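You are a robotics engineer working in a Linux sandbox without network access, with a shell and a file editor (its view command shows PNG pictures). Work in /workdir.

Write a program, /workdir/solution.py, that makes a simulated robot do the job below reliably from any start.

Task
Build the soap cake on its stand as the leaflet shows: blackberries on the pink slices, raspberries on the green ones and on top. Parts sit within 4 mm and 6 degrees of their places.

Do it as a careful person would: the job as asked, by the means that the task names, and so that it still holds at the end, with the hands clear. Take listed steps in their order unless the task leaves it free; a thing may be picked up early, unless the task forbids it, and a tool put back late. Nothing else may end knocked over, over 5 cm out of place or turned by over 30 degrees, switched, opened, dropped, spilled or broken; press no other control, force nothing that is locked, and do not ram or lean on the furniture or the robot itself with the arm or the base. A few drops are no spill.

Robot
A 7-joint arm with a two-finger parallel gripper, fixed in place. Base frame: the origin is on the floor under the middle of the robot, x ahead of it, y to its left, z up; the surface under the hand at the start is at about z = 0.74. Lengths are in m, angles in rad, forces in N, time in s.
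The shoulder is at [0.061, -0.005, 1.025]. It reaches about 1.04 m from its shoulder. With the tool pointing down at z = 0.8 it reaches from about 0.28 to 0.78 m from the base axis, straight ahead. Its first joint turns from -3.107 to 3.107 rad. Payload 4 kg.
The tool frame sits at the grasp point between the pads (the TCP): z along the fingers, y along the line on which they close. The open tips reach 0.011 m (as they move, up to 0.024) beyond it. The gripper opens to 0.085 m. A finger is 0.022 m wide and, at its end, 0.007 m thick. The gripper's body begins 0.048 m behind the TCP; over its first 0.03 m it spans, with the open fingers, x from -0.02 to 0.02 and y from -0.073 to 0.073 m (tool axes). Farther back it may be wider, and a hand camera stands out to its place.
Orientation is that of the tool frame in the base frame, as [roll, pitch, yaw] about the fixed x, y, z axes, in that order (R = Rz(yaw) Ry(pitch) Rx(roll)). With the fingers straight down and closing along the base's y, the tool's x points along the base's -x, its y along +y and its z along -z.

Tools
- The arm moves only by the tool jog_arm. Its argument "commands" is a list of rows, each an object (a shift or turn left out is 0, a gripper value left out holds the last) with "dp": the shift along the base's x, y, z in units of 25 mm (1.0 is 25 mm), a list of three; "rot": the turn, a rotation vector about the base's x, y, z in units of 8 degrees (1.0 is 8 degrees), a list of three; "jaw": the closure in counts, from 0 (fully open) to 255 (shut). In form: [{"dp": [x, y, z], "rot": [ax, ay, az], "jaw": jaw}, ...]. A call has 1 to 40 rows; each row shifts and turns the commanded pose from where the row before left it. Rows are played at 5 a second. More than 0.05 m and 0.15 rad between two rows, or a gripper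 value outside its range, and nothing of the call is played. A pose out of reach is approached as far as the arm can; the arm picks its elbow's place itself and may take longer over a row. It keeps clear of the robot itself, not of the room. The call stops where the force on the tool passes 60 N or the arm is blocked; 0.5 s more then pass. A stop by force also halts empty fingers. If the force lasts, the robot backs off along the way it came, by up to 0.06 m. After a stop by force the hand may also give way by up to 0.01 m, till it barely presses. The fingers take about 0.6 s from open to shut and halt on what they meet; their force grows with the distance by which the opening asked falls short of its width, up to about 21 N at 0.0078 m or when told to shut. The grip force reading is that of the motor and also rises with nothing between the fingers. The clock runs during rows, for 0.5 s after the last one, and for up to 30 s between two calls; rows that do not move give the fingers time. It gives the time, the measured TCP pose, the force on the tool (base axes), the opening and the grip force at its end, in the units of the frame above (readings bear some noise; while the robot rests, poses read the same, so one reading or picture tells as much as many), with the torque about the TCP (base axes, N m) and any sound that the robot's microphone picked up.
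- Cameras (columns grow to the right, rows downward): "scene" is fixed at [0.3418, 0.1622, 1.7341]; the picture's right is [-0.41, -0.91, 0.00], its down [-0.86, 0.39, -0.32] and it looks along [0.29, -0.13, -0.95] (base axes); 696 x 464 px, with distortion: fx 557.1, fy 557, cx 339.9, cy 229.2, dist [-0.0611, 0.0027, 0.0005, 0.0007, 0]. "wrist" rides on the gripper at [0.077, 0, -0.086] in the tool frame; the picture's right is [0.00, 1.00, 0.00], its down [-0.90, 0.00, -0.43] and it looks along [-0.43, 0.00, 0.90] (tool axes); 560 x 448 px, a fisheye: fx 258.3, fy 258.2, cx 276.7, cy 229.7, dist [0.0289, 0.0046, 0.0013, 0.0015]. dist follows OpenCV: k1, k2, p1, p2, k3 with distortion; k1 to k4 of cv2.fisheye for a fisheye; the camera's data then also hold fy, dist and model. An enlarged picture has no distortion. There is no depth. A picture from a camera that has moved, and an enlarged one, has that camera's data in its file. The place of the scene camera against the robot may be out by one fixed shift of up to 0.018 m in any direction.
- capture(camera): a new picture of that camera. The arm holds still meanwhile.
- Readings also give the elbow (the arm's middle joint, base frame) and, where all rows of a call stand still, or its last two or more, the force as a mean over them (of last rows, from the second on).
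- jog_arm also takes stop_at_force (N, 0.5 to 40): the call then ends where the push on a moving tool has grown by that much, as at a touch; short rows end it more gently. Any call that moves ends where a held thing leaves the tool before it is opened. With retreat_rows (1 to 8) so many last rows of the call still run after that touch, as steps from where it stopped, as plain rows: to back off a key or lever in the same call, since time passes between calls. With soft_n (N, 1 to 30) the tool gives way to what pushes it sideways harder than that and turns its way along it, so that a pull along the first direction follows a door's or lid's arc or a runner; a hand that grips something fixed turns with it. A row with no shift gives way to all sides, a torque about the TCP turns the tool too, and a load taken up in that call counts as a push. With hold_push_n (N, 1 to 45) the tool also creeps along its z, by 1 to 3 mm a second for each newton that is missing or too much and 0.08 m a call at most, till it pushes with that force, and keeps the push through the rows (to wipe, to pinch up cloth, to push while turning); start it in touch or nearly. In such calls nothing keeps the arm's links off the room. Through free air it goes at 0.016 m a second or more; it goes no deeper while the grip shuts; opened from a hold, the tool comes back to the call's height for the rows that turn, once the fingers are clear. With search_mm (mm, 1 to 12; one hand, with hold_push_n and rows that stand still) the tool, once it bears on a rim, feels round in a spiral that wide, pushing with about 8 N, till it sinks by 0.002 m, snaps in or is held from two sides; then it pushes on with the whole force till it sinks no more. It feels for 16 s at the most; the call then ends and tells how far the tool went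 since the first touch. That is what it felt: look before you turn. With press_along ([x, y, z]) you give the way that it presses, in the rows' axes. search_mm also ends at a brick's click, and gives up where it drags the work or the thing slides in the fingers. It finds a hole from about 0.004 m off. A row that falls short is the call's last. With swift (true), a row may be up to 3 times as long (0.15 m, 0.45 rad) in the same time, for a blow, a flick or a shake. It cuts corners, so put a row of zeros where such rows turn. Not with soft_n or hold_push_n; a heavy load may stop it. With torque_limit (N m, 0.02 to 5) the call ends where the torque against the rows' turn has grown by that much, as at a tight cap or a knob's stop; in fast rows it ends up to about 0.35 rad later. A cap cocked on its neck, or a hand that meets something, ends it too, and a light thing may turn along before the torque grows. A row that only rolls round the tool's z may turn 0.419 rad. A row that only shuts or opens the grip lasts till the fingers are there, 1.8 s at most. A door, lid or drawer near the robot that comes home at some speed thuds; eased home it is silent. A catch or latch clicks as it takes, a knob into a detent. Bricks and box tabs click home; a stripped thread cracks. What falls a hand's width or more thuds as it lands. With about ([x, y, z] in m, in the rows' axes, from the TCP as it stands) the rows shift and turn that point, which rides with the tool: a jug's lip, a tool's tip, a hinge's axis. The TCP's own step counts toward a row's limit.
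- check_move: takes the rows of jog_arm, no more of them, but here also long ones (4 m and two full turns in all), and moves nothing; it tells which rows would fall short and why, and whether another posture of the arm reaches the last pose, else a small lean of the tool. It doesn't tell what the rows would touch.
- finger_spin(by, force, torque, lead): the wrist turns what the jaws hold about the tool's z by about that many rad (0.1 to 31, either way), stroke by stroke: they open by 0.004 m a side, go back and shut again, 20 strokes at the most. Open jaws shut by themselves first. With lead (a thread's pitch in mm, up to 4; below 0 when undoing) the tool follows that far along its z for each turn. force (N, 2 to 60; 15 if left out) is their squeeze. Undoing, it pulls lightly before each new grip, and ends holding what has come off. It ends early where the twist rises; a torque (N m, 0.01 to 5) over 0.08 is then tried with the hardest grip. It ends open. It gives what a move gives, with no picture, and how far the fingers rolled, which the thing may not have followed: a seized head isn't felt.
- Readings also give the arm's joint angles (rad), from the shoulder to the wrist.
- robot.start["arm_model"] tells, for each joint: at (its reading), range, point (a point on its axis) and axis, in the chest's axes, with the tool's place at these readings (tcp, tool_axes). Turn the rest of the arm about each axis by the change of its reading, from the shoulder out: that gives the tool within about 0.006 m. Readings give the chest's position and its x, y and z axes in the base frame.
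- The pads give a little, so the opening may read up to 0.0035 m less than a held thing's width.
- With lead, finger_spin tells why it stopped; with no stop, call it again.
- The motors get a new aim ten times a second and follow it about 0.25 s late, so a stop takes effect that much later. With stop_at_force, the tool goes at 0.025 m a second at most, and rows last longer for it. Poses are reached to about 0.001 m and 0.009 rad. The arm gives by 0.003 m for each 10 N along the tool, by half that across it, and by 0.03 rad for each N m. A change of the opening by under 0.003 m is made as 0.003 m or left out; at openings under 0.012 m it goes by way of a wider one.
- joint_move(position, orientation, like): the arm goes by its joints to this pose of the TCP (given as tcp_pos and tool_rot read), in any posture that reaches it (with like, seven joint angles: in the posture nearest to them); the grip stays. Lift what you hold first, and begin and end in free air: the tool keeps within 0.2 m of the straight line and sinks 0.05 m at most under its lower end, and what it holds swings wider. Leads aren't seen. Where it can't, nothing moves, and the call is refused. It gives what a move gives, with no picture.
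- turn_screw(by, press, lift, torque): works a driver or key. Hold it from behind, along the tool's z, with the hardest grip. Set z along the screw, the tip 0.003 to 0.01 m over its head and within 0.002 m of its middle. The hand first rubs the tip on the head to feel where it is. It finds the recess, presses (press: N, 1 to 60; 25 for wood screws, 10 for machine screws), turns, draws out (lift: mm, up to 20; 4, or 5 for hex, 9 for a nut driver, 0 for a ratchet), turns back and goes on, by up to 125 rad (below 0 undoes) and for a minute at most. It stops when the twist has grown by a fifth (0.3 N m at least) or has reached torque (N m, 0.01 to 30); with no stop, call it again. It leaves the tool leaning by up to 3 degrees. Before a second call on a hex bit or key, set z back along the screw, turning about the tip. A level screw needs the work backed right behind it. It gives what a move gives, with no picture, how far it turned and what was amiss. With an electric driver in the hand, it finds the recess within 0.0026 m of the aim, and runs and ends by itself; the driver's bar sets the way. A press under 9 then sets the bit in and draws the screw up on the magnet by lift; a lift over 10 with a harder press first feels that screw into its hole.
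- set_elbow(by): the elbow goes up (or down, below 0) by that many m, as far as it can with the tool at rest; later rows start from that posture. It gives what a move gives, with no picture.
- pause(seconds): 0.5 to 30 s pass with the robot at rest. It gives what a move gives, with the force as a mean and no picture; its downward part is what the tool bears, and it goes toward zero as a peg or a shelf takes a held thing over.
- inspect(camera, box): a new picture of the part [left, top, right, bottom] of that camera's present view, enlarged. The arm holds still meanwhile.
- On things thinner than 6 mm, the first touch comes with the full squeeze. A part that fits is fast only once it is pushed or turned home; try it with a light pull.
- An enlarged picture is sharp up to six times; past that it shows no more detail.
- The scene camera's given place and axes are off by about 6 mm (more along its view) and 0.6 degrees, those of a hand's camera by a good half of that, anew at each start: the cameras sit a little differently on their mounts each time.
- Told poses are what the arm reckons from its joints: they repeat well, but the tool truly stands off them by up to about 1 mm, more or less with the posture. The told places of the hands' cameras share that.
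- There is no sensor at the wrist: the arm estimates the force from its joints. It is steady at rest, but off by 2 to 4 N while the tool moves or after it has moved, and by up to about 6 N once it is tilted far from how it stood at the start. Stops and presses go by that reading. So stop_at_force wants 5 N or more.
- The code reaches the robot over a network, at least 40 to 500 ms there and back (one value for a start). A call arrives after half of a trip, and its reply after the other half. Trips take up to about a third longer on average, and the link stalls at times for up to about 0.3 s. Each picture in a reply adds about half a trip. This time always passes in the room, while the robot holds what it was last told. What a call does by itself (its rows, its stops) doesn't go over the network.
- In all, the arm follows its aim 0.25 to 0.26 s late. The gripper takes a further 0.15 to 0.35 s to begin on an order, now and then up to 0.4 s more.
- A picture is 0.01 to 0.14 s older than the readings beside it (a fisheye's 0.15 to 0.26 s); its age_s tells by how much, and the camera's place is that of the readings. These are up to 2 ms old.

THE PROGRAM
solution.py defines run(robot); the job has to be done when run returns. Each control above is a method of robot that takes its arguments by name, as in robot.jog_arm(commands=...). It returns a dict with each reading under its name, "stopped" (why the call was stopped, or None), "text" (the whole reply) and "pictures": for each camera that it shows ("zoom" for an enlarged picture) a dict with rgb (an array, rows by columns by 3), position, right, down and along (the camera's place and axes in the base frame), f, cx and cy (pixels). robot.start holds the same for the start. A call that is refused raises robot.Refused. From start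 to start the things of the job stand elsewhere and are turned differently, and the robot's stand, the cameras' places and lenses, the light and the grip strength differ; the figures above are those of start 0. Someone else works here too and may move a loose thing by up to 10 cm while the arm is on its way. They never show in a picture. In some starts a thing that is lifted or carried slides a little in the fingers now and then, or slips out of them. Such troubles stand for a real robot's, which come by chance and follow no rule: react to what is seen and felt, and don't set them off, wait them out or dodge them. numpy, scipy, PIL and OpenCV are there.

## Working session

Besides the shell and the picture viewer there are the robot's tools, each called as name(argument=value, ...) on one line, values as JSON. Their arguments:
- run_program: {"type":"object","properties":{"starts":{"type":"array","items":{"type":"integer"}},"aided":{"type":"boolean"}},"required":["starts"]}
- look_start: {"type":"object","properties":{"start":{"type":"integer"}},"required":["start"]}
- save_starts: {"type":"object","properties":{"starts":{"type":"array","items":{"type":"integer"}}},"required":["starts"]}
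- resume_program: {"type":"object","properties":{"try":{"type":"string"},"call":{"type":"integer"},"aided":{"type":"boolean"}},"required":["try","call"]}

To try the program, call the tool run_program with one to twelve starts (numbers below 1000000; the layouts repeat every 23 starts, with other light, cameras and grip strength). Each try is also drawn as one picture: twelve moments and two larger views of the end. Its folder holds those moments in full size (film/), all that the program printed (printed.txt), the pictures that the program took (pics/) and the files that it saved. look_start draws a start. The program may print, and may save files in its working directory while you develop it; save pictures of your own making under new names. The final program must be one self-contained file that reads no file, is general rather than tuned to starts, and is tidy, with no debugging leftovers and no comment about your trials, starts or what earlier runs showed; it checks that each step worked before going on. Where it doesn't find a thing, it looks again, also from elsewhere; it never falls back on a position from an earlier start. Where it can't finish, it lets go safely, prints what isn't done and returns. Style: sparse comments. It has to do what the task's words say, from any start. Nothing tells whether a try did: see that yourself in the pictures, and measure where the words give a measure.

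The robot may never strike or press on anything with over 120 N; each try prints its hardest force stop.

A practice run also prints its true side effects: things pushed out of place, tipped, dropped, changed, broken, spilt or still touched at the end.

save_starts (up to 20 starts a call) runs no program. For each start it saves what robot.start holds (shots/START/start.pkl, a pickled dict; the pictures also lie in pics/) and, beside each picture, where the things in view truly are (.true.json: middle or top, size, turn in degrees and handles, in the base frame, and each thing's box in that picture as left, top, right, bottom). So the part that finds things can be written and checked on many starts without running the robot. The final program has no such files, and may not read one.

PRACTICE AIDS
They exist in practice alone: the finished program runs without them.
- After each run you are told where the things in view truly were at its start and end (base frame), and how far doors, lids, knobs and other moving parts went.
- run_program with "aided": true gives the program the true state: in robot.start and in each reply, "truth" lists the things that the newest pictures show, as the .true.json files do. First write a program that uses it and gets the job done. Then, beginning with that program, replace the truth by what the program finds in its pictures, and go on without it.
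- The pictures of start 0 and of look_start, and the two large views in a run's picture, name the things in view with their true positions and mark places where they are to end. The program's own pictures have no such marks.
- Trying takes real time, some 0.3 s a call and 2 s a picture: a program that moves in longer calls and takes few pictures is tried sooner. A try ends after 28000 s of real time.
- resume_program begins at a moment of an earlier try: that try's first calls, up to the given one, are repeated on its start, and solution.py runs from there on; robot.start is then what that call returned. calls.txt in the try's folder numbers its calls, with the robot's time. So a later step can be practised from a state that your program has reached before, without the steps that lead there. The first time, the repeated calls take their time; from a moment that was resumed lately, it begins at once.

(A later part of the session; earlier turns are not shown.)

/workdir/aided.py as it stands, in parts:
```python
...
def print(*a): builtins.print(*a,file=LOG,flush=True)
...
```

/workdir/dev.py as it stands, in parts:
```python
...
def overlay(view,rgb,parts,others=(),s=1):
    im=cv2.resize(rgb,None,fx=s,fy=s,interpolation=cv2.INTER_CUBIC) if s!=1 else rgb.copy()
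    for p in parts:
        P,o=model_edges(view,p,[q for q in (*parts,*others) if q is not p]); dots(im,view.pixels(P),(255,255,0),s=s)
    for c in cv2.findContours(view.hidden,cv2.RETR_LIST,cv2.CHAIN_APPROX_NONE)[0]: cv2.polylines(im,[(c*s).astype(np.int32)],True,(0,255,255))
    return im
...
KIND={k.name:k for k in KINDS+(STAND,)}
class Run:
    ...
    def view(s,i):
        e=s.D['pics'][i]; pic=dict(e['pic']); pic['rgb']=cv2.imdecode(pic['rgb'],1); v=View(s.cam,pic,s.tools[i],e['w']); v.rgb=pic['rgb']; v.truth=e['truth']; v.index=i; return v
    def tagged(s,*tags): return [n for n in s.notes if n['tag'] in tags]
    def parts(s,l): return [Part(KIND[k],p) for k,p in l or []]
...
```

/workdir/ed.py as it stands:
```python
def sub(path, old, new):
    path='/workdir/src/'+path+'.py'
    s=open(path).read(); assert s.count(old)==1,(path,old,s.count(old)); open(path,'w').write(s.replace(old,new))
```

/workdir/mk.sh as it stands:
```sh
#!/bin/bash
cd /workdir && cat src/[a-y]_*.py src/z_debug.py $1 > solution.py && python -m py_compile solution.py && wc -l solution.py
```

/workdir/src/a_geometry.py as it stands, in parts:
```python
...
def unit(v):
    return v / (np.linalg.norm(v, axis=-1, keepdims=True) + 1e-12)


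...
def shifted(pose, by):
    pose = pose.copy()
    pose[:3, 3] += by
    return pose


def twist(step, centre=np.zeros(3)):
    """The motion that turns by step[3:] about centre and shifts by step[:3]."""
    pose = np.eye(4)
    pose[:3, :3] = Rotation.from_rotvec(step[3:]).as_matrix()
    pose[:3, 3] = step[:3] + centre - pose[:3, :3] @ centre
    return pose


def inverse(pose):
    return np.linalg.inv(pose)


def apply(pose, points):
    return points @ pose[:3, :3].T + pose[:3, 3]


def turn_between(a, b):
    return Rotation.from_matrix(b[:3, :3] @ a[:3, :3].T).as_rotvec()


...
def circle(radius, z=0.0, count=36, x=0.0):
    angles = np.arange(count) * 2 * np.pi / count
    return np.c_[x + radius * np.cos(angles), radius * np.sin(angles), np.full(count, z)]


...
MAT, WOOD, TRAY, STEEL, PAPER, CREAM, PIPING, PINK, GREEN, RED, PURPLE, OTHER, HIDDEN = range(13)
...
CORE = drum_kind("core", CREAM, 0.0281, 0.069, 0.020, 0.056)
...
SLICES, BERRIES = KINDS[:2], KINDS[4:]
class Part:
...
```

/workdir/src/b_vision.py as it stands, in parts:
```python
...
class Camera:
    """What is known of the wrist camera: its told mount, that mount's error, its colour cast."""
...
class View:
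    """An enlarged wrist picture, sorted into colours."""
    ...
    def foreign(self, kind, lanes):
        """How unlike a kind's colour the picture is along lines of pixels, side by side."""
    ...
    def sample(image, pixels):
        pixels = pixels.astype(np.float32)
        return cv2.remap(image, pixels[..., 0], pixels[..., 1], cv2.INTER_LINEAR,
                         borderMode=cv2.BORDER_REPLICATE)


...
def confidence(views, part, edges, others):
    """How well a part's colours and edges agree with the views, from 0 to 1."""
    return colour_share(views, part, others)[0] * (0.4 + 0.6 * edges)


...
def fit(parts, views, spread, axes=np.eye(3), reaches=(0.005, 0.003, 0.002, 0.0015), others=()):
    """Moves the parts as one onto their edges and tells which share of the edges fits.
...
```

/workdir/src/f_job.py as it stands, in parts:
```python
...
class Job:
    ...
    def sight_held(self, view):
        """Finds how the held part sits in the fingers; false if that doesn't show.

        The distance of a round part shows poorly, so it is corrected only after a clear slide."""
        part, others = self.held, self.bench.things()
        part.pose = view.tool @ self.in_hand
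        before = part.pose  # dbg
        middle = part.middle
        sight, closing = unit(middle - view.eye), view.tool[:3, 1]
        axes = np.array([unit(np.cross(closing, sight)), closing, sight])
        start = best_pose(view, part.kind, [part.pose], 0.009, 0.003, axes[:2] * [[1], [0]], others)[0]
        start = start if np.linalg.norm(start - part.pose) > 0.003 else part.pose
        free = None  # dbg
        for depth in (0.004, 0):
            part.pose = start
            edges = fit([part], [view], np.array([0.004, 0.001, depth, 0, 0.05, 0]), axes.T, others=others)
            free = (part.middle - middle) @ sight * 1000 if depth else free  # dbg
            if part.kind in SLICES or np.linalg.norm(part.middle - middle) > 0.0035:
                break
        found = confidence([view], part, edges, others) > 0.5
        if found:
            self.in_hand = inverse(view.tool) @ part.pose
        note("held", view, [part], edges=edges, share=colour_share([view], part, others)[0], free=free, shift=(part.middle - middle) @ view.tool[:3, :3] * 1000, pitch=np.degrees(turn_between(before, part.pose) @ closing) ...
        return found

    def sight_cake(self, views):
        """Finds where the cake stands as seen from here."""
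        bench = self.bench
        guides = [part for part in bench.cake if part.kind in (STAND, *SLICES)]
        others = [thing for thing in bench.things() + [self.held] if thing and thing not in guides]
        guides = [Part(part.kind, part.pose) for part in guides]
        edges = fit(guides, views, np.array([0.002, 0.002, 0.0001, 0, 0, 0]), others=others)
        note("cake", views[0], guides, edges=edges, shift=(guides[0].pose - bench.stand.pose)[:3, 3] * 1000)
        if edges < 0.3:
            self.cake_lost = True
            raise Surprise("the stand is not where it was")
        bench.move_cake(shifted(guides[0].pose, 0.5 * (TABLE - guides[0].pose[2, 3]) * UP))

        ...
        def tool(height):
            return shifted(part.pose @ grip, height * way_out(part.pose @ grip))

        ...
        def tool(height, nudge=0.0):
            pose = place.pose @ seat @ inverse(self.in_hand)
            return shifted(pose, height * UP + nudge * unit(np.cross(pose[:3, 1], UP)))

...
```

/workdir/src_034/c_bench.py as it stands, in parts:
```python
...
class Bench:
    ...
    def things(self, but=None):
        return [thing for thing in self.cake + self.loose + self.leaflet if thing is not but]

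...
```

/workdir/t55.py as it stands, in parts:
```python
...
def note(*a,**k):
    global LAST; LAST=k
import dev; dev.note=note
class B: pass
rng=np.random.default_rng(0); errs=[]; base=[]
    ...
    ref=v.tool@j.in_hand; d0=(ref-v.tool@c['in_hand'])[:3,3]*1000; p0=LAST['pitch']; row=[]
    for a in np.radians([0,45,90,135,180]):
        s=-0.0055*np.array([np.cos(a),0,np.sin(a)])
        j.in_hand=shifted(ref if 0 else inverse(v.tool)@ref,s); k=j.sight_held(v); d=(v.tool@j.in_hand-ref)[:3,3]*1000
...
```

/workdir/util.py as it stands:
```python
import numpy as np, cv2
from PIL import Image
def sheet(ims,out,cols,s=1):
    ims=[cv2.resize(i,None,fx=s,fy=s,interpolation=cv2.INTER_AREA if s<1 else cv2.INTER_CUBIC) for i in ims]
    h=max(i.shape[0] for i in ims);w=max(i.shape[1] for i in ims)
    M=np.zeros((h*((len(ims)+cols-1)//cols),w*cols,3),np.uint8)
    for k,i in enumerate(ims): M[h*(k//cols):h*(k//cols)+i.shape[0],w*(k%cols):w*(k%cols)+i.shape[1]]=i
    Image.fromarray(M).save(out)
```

```bash
cd /workdir && cat > e2.py <<'E'
from ed import sub
sub('b_vision','''    foreign = view.foreign(part.kind, lanes)

    def rise(values):
        sums = values[:, :-2] + values[:, 1:-1] + values[:, 2:]
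        return (sums[:, 4:] - sums[:, :-4]) / 3

    strength = rise(foreign)
    if part.kind.colour == CREAM:
        strength += 0.15 * abs(rise(view.sample(view.light, line)))
    elif part.kind in SLICES:   # the dark gap to the next slice has much the same hue
        strength += 0.9 * np.maximum(-rise(view.sample(view.light, line)), 0)
''','''    foreign, light = view.foreign(part.kind, lanes), view.sample(view.light, line)

    def rise(values):
        sums = values[:, :-2] + values[:, 1:-1] + values[:, 2:]
        return (sums[:, 4:] - sums[:, :-4]) / 3

    if part.kind is CORE:   # dark gaps have much the same hue as the parts beside them
        darkness = np.maximum(light[:, :6].max(1, keepdims=True) - light - P0, 0)
        strength = rise(np.minimum(foreign + P1 * darkness, P2)) + P3 * abs(rise(light))
    else:
        strength = rise(foreign) + 0.9 * (part.kind in SLICES) * np.maximum(-rise(light), 0)
''')
E
python e2.py; sed -i 's/^class B: pass/dev.P0,dev.P1,dev.P2,dev.P3=map(float,sys.argv[2:6]) if len(sys.argv)>2 else (0,0,0,0)\nclass B: pass/' t55.py; for p in "0.3 0.5 0.5 0.15" "0.3 1 0.6 0.05" "0.3 0.5 0.7 0.1" "0.2 0.5 9 0.1" "0.5 1 0.7 0.1"; do echo $p; python t55.py core $p | tail -1; done
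```

```text
0.3 0.5 0.5 0.15
21 base median 0.26 slid: median [0.15 0.11 0.07 0.05 0.19] >1.9: 0 fail 0
0.3 1 0.6 0.05
21 base median 0.31 slid: median [0.22 0.09 0.06 0.04 0.24] >1.9: 0 fail 0
0.3 0.5 0.7 0.1
21 base median 0.29 slid: median [0.07 0.1  0.06 0.05 0.11] >1.9: 0 fail 0
0.2 0.5 9 0.1
21 base median 0.26 slid: median [0.21 0.13 0.06 0.05 0.35] >1.9: 3 fail 0
0.5 1 0.7 0.1
21 base median 0.31 slid: median [0.08 0.07 0.06 0.05 0.06] >1.9: 0 fail 0
```

```bash
cd /workdir && cat > t56.py <<'E'
from dev import *
import os, dev
cache='tmp/core_views.pkl'
if not os.path.exists(cache):
    C=[]
    for run in sorted(os.listdir('runs')):
        if run[:3] not in ('023','024','026','027','028','032','034','033'): continue
        if not os.path.exists(f'runs/{run}/log.pkl'): continue
        R=Run(run)
        for n in R.notes:
            if n['tag'] in('sight','measure','locate') and n['parts'][0][0]=='core':
                k=n['values'].get('n',1)
                if n['tag']=='sight' and n['values']['edges']<0.5: continue
                C.append(dict(run=run,tag=n['tag']+str(k),v=n['view'],cam=dict(vars(R.cam)),views=[(R.D['pics'][i]['pic'],R.D['pics'][i]['w'],R.tools[i]) for i in range(n['view'],n['view']+k)],pose=n['parts'][0][1],things=[t for t in n['cake']+n['loose'] if t[0]!='core']))
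    pickle.dump(C,open(cache,'wb'))
C=pickle.load(open(cache,'rb'))
PS=[(9,0,9,0.15),(0.3,0.5,0.7,0.1),(0.5,1,0.7,0.1),(0.5,1,0.7,0.15),(0.7,1,0.7,0.15)]
res={}
for c in C:
    cam=Camera.__new__(Camera); vars(cam).update(c['cam'])
    V=[View(cam,dict(p,rgb=cv2.imdecode(p['rgb'],1)),t,w) for p,w,t in c['views']]; T=[Part(KIND[k],p) for k,p in c['things']]
    for i,P in enumerate(PS):
        dev.P0,dev.P1,dev.P2,dev.P3=P; out=[]
        for s in circle(0.0025,count=3):
            p=Part(CORE,shifted(c['pose'],s)); sp=[.003,.003,0,0,0,0] if c['tag']=='sight1' else [.003,.003,.002*(len(V)>1),.02,.02,0]
            e=fit([p],V,np.array(sp),others=T); out.append(np.r_[e,(p.middle-apply(c['pose'],CORE.solid.middle))*1000])
        out=np.array(out); res.setdefault((c['tag'],i),[]).append([out[:,0].min(),np.linalg.norm(out[:,1:].mean(0)),np.linalg.norm(out[:,1:]-out[:,1:].mean(0),axis=1).max()])
np.set_printoptions(precision=2)
for k in sorted(res):
    a=np.array(res[k]); print(k,len(a),'edges',np.percentile(a[:,0],[0,5,50]),'moved',np.percentile(a[:,1],[50,95,100]),'scatter',np.percentile(a[:,2],[50,95,100]))
E
time python t56.py
```

```text
('locate3', 0) 48 edges [0.02 0.09 0.29] moved [1.02 3.8  6.27] scatter [1.94 3.7  4.26]
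('locate3', 1) 48 edges [0.02 0.08 0.32] moved [1.   5.84 6.55] scatter [2.24 3.88 4.95]
('locate3', 2) 48 edges [0.02 0.08 0.27] moved [1.08 5.33 6.45] scatter [2.01 4.01 4.5 ]
('locate3', 3) 48 edges [0.02 0.09 0.29] moved [1.17 4.41 6.03] scatter [1.96 3.88 4.64]
('locate3', 4) 48 edges [0.02 0.09 0.28] moved [1.07 4.11 6.27] scatter [1.97 4.1  4.83]
('measure1', 0) 26 edges [0.45 0.68 0.77] moved [0.26 0.78 1.91] scatter [0.52 1.45 2.98]
('measure1', 1) 26 edges [0.54 0.78 0.87] moved [1.04 2.79 2.92] scatter [0.04 0.65 3.9 ]
('measure1', 2) 26 edges [0.61 0.82 0.87] moved [1.12 3.14 3.33] scatter [0.04 0.1  2.15]
('measure1', 3) 26 edges [0.64 0.83 0.87] moved [1.1  3.02 3.22] scatter [0.04 0.24 2.47]
('measure1', 4) 26 edges [0.47 0.77 0.87] moved [0.85 2.43 3.19] scatter [0.05 1.04 3.59]
('measure3', 0) 132 edges [0.78 0.8  0.85] moved [0.15 0.49 0.8 ] scatter [0.09 0.96 1.18]
('measure3', 1) 132 edges [0.86 0.88 0.96] moved [0.25 0.65 1.01] scatter [0.02 0.13 0.41]
('measure3', 2) 132 edges [0.85 0.88 0.96] moved [0.31 0.73 1.17] scatter [0.03 0.11 0.27]
('measure3', 3) 132 edges [0.86 0.88 0.97] moved [0.31 0.74 1.16] scatter [0.03 0.11 0.27]
('measure3', 4) 132 edges [0.87 0.89 0.96] moved [0.26 0.71 1.1 ] scatter [0.01 0.08 0.21]
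('sight1', 0) 139 edges [0.56 0.69 0.92] moved [0.   2.   3.41] scatter [0.01 2.3  6.43]
('sight1', 1) 139 edges [0.56 0.72 0.91] moved [0.08 2.73 5.58] scatter [0.01 0.78 6.54]
('sight1', 2) 139 edges [0.55 0.72 0.92] moved [0.12 2.71 5.59] scatter [0.01 0.74 6.45]
('sight1', 3) 139 edges [0.55 0.73 0.92] moved [0.12 2.66 4.21] scatter [0.01 0.71 6.48]
('sight1', 4) 139 edges [0.55 0.71 0.92] moved [0.04 1.94 4.37] scatter [0.01 0.82 6.56]
real	3m0.151s
user	2m56.772s
sys	0m2.992s
```

```bash
cd /workdir && sed -i 's/light - P0, 0)/light - 0.5, 0)/; s/foreign + P1 \* darkness, P2)) + P3 \*/foreign + darkness, 0.7)) + 0.15 */' src/b_vision.py && cat > t57.py <<'E'
from dev import *
C=[c for c in pickle.load(open('tmp/core_views.pkl','rb')) if c['tag']=='sight1']
rows=[]
for c in C:
    cam=Camera.__new__(Camera); vars(cam).update(c['cam'])
    p,w,t=c['views'][0]; rgb=cv2.imdecode(p['rgb'],1); v=View(cam,dict(p,rgb=rgb),t,w); T=[Part(KIND[k],p) for k,p in c['things']]
    out=[]
    for s in circle(0.0025,count=3):
        q=Part(CORE,shifted(c['pose'],s)); e=fit([q],[v],np.array([.003,.003,0,0,0,0]),others=T); out.append(np.r_[e,q.middle*1000])
    out=np.array(out); sc=np.linalg.norm(out[:,1:]-out[:,1:].mean(0),axis=1).max()
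    if out[:,0].min()<0.75 or sc>1:
        im=cv2.resize(overlay(v,rgb,[q],T),(300,300),interpolation=cv2.INTER_AREA); cv2.putText(im,f"{c['run']} {c['v']} e{out[:,0].min():.2f} s{sc:.1f}",(3,14),0,0.45,(255,255,255),1); rows.append(im)
print(len(rows)); rows=rows[:15]; rows+=[rows[0]*0]*(-len(rows)%5)
cv2.imwrite('v.png',np.vstack([np.hstack(rows[i:i+5]) for i in range(0,len(rows),5)])[...,::-1])
E
python t57.py; python t55.py tier | tail -12;  python t55.py "green slice" | tail -8; python t55.py "pink slice" | tail -8
```

```text
10
17 base median 0.44 slid: median [0.06 0.13 0.21 0.25 0.18] >1.9: 0 fail 0
034_start54 72 True edges 0.99 [ 0.5  0.2 -0.1] pitch 0.2 [-1.  0.  0.  0.  0.]
034_start54 77 True edges 0.99 [-0.4 -0.3 -0.1] pitch 0.4 [-1.  0.  0.  0.  0.]
034_start55 41 True edges 0.98 [-0.   0.5 -0. ] pitch 0.2 [-1.  0.  0.  0.  0.]
034_start55 46 True edges 1.00 [-0.2  0.1 -0.3] pitch 0.2 [-1.  0.  0.  0.  0.]
034_start56 38 True edges 1.00 [ 0.1  0.1 -0.3] pitch 0.2 [-1.  0.  0.  0.  0.]
034_start56 53 True edges 0.98 [0.2 0.2 0.1] pitch 0.2 [-1.  0.  0.  0.  0.]
034_start57 51 True edges 0.97 [ 0.   0.2 -0.8] pitch 0.3 [11.4  0.   0.   0.   0. ]
87 base median 0.41 slid: median [0.02 0.01 0.03 0.03 0.02] >1.9: 18 fail 21
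034_start50 28 True edges 0.99 [-0.2 -0.4  0.2] pitch 0.5 [-1.  0.  0.  0.  0.]
034_start51 13 True edges 1.00 [ 0.1  0.7 -0. ] pitch 0.4 [-1.  0.  0.  0.  0.]
034_start53 28 True edges 0.99 [-0.3  2.4 -3.4] pitch -3.4 [0.1 0.  0.  0.  0. ]
034_start54 13 True edges 1.00 [ 0.1  0.3 -0.2] pitch 0.3 [-1.  0.  0.  0.  0.]
034_start54 28 True edges 1.00 [-0.1  0.8 -0.4] pitch 0.6 [-1.  0.  0.  0.  0.]
034_start55 18 True edges 1.00 [0.2 0.5 0.2] pitch 0.4 [-1.  0.  0.  0.  0.]
034_start57 18 True edges 1.00 [-0.  -0.1 -0.5] pitch 0.2 [-1.  0.  0.  0.  0.]
93 base median 0.35 slid: median [0.02 0.01 0.03 0.03 0.02] >1.9: 0 fail 15
```

View /workdir/v.png

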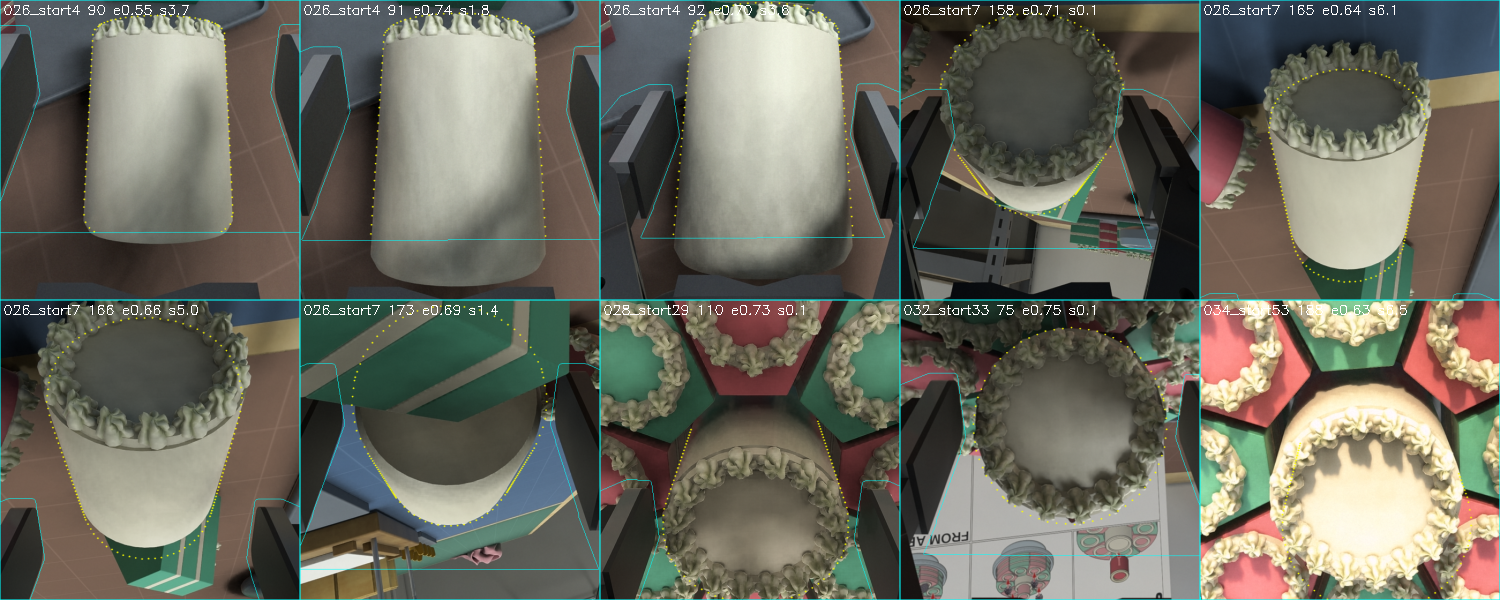

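```bash
cd /workdir && python - <<'E'
s=open('src/f_job.py').read()
a=s.index('        part, others = self.held, self.bench.things()\n        part.pose = view.tool @ self.in_hand\n        before')
b=s.index('    def sight_cake')
s=s[:a]+'''        part, others = self.held, self.bench.things()
        part.pose = view.tool @ self.in_hand
        sight, closing = unit(part.middle - view.eye), view.tool[:3, 1]
        axes = np.array([unit(np.cross(closing, sight)), closing, sight])

        def fitted(slide, depth):
            trial = Part(part.kind, shifted(part.pose, slide * axes[0]))
            edges = fit([trial], [view], np.array([0.004, 0.001, depth, 0, 0.05, 0]), axes.T, others=others)
            trial.match = confidence([view], trial, edges, others)
            return trial

        def moved(trial):
            return np.linalg.norm(trial.middle - part.middle)

        trials = [fitted(slide, 0.004) for slide in (0, -0.005, 0.005, -0.009, 0.009)]
        best = max(trials, key=lambda trial: trial.match - 5 * moved(trial))
        if part.kind.round and moved(best) < 0.0035:
            best = fitted(0, 0)
        note("held", view, [best], edges=best.match, free=0, shift=(best.middle - part.middle) @ view.tool[:3, :3] * 1000, pitch=np.degrees(turn_between(part.pose, best.pose) @ closing))
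        if best.match > 0.5:
            self.in_hand, part.pose = inverse(view.tool) @ best.pose, best.pose
        return best.match > 0.5

'''+s[b:]
open('src/f_job.py','w').write(s)
E
sed -i 's/np.radians(\[0,45,90,135,180\])/np.radians([0,45,90,135,180,225,270,315])/; s/s=-0.0055\*/s=-rng.uniform(0.004,0.008)*/' t55.py
(time python t55.py tier | tail -6;  python t55.py "green slice" | tail -8) > o1.txt 2>&1 & (python t55.py core | tail -6; python t55.py "pink slice" | tail -8) > o2.txt 2>&1; wait; cat o1.txt o2.txt
```

```text
17 base median 0.44 slid: median [0.08 0.15 0.26 0.29 0.21 0.09 0.08 0.11] >1.9: 0 fail 0

real	0m13.346s
user	0m13.045s
sys	0m0.135s
027_start34 97 True edges 0.93 [-1.9  2.  -1.9] pitch 2.5 [0. 0. 0. 0. 0. 0. 0. 0.]
034_start49 41 True edges 0.95 [ 2.9  2.4 -4.7] pitch 0.5 [0. 0. 0. 0. 0. 0. 0. 0.]
034_start54 56 True edges 0.96 [ 1.8 -1.3 -1.1] pitch -0.6 [0. 0. 0. 0. 0. 0. 0. 0.]
034_start54 64 True edges 0.96 [ 2.7 -2.5 -2.5] pitch -0.3 [0. 0. 0. 0. 0. 0. 0. 0.]
87 base median 0.41 slid: median [0.03 0.01 0.03 0.04 0.03 0.01 0.03 0.03] >1.9: 0 fail 0
034_start53 199 True edges 0.81 [ 0.7 -0.9 -0.3] pitch 1.0 [0.7 0.3 0.2 0.2 0.4 0.7 2.3 0.7]
21 base median 0.3 slid: median [0.43 0.06 0.06 0.07 0.12 0.44 0.53 0.56] >1.9: 1 fail 0
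027_start25 22 True edges 0.96 [1.5 0.5 3.6] pitch 0.5 [0. 0. 0. 0. 0. 0. 0. 0.]
028_start25 18 True edges 0.95 [1.6 0.3 3.4] pitch 0.3 [0.  0.  0.  0.1 0.  0.  0.  0. ]
028_start27 28 True edges 0.91 [ 0.2  2.8 -1.7] pitch 1.6 [0.1 0.  0.  0.  0.  0.  0.1 0.1]
028_start29 35 True edges 0.94 [-0.   2.6 -4.3] pitch 1.0 [0.1 0.1 0.  0.  0.  0.1 0.1 0.1]
034_start48 28 True edges 0.93 [-0.6  3.  -2.5] pitch 2.4 [0. 0. 0. 0. 0. 0. 0. 0.]
034_start49 28 True edges 0.93 [-0.4  3.3 -2.6] pitch 2.3 [0.1 0.  0.  0.  0.  0.1 0.1 0.1]
034_start53 28 True edges 0.88 [-0.3  2.4 -3.4] pitch -3.4 [0.1 0.  0.  0.  0.  0.1 0.1 0.1]
93 base median 0.35 slid: median [0.02 0.01 0.03 0.04 0.02 0.01 0.03 0.03] >1.9: 0 fail 0
```

```bash
cd /workdir && cat > t58.py <<'E'
from dev import *
import os, dev
def note(*a,**k):
    global LAST; LAST=k
dev.note=note
class B: pass
rng=np.random.default_rng(int(sys.argv[1])); stats={}
for run in sys.argv[2:]:
    R=Run(run); S=R.tagged('sight'); first=[a for a,b in zip(S,[None]+S) if b is None or a['view']!=b['view']+1]
    for n in first:
        if n['values']['edges']<0.7 or n['values']['share']<0.6: continue
        v=R.view(n['view']); true=R.parts(n['parts'])[0]
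        T=[q for q in R.parts(n['cake'])+R.parts(n['loose']) if np.linalg.norm(q.middle-true.middle)>0.005]
        for k in range(3):
            r=rng.uniform(0.005,0.03); a=rng.uniform(0,7); t=rng.uniform(-0.7,0.7)*(k>0)*(not true.kind.round)
            p=Part(true.kind,twist(np.r_[r*np.cos(a),r*np.sin(a),0,0,0,t],true.middle)@true.pose)
            j=Job.__new__(Job); j.bench=B(); j.bench.things=lambda but=None: T; j.bench.loose=[p]; j.arm=B(); j.arm.look_at=lambda pts: v
            try:
                j.sight(p,0.012); e=np.linalg.norm(p.middle-true.middle)*1000; d=0 if p.kind.round else np.degrees(np.linalg.norm(turn_between(p.pose,true.pose)))
                res='ok' if e<1.5 and d<3 else 'WRONG'
                if res=='WRONG': print(run,n['view'],p.kind.name,'moved %.0f %.0f'%(r*1000,np.degrees(t)),'err %.1f %.1f'%(e,d),{k:round(float(x),2) for k,x in LAST.items()})
            except Surprise: res='rejected'
            stats[true.kind.name,res]=stats.get((true.kind.name,res),0)+1
print(sorted(stats.items()))
E
python t58.py 0 034_start46 034_start47 034_start48 034_start49 034_start50 > o1.txt 2>&1 & python t58.py 1 034_start51 034_start52 034_start54 034_start55 034_start56 034_start57 > o2.txt 2>&1; wait; tail -15 o1.txt; tail -15 o2.txt
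```

```text
034_start49 38 green slice moved 7 34 err 2.7 7.9 {'share': 0.87, 'edges': 0.66}
034_start50 82 blackberry moved 27 -0 err 49.7 0.0 {'share': 0.71, 'edges': 1.0}
[(('blackberry', 'WRONG'), 1), (('blackberry', 'ok'), 49), (('blackberry', 'rejected'), 13), (('core', 'ok'), 18), (('green slice', 'WRONG'), 1), (('green slice', 'ok'), 36), (('green slice', 'rejected'), 26), (('pink slice', 'ok'), 42), (('pink slice', 'rejected'), 21), (('raspberry', 'ok'), 61), (('raspberry', 'rejected'), 14), (('tier', 'ok'), 11), (('tier', 'rejected'), 4)]
034_start51 33 green slice moved 20 27 err 1.7 5.6 {'share': 0.9, 'edges': 0.65}
[(('blackberry', 'ok'), 56), (('blackberry', 'rejected'), 16), (('core', 'ok'), 21), (('core', 'rejected'), 3), (('green slice', 'WRONG'), 1), (('green slice', 'ok'), 47), (('green slice', 'rejected'), 30), (('pink slice', 'ok'), 42), (('pink slice', 'rejected'), 33), (('raspberry', 'ok'), 80), (('raspberry', 'rejected'), 13), (('tier', 'ok'), 13), (('tier', 'rejected'), 5)]
```

```bash
cd /workdir && ./mk.sh
```

```text
2035 solution.py
```

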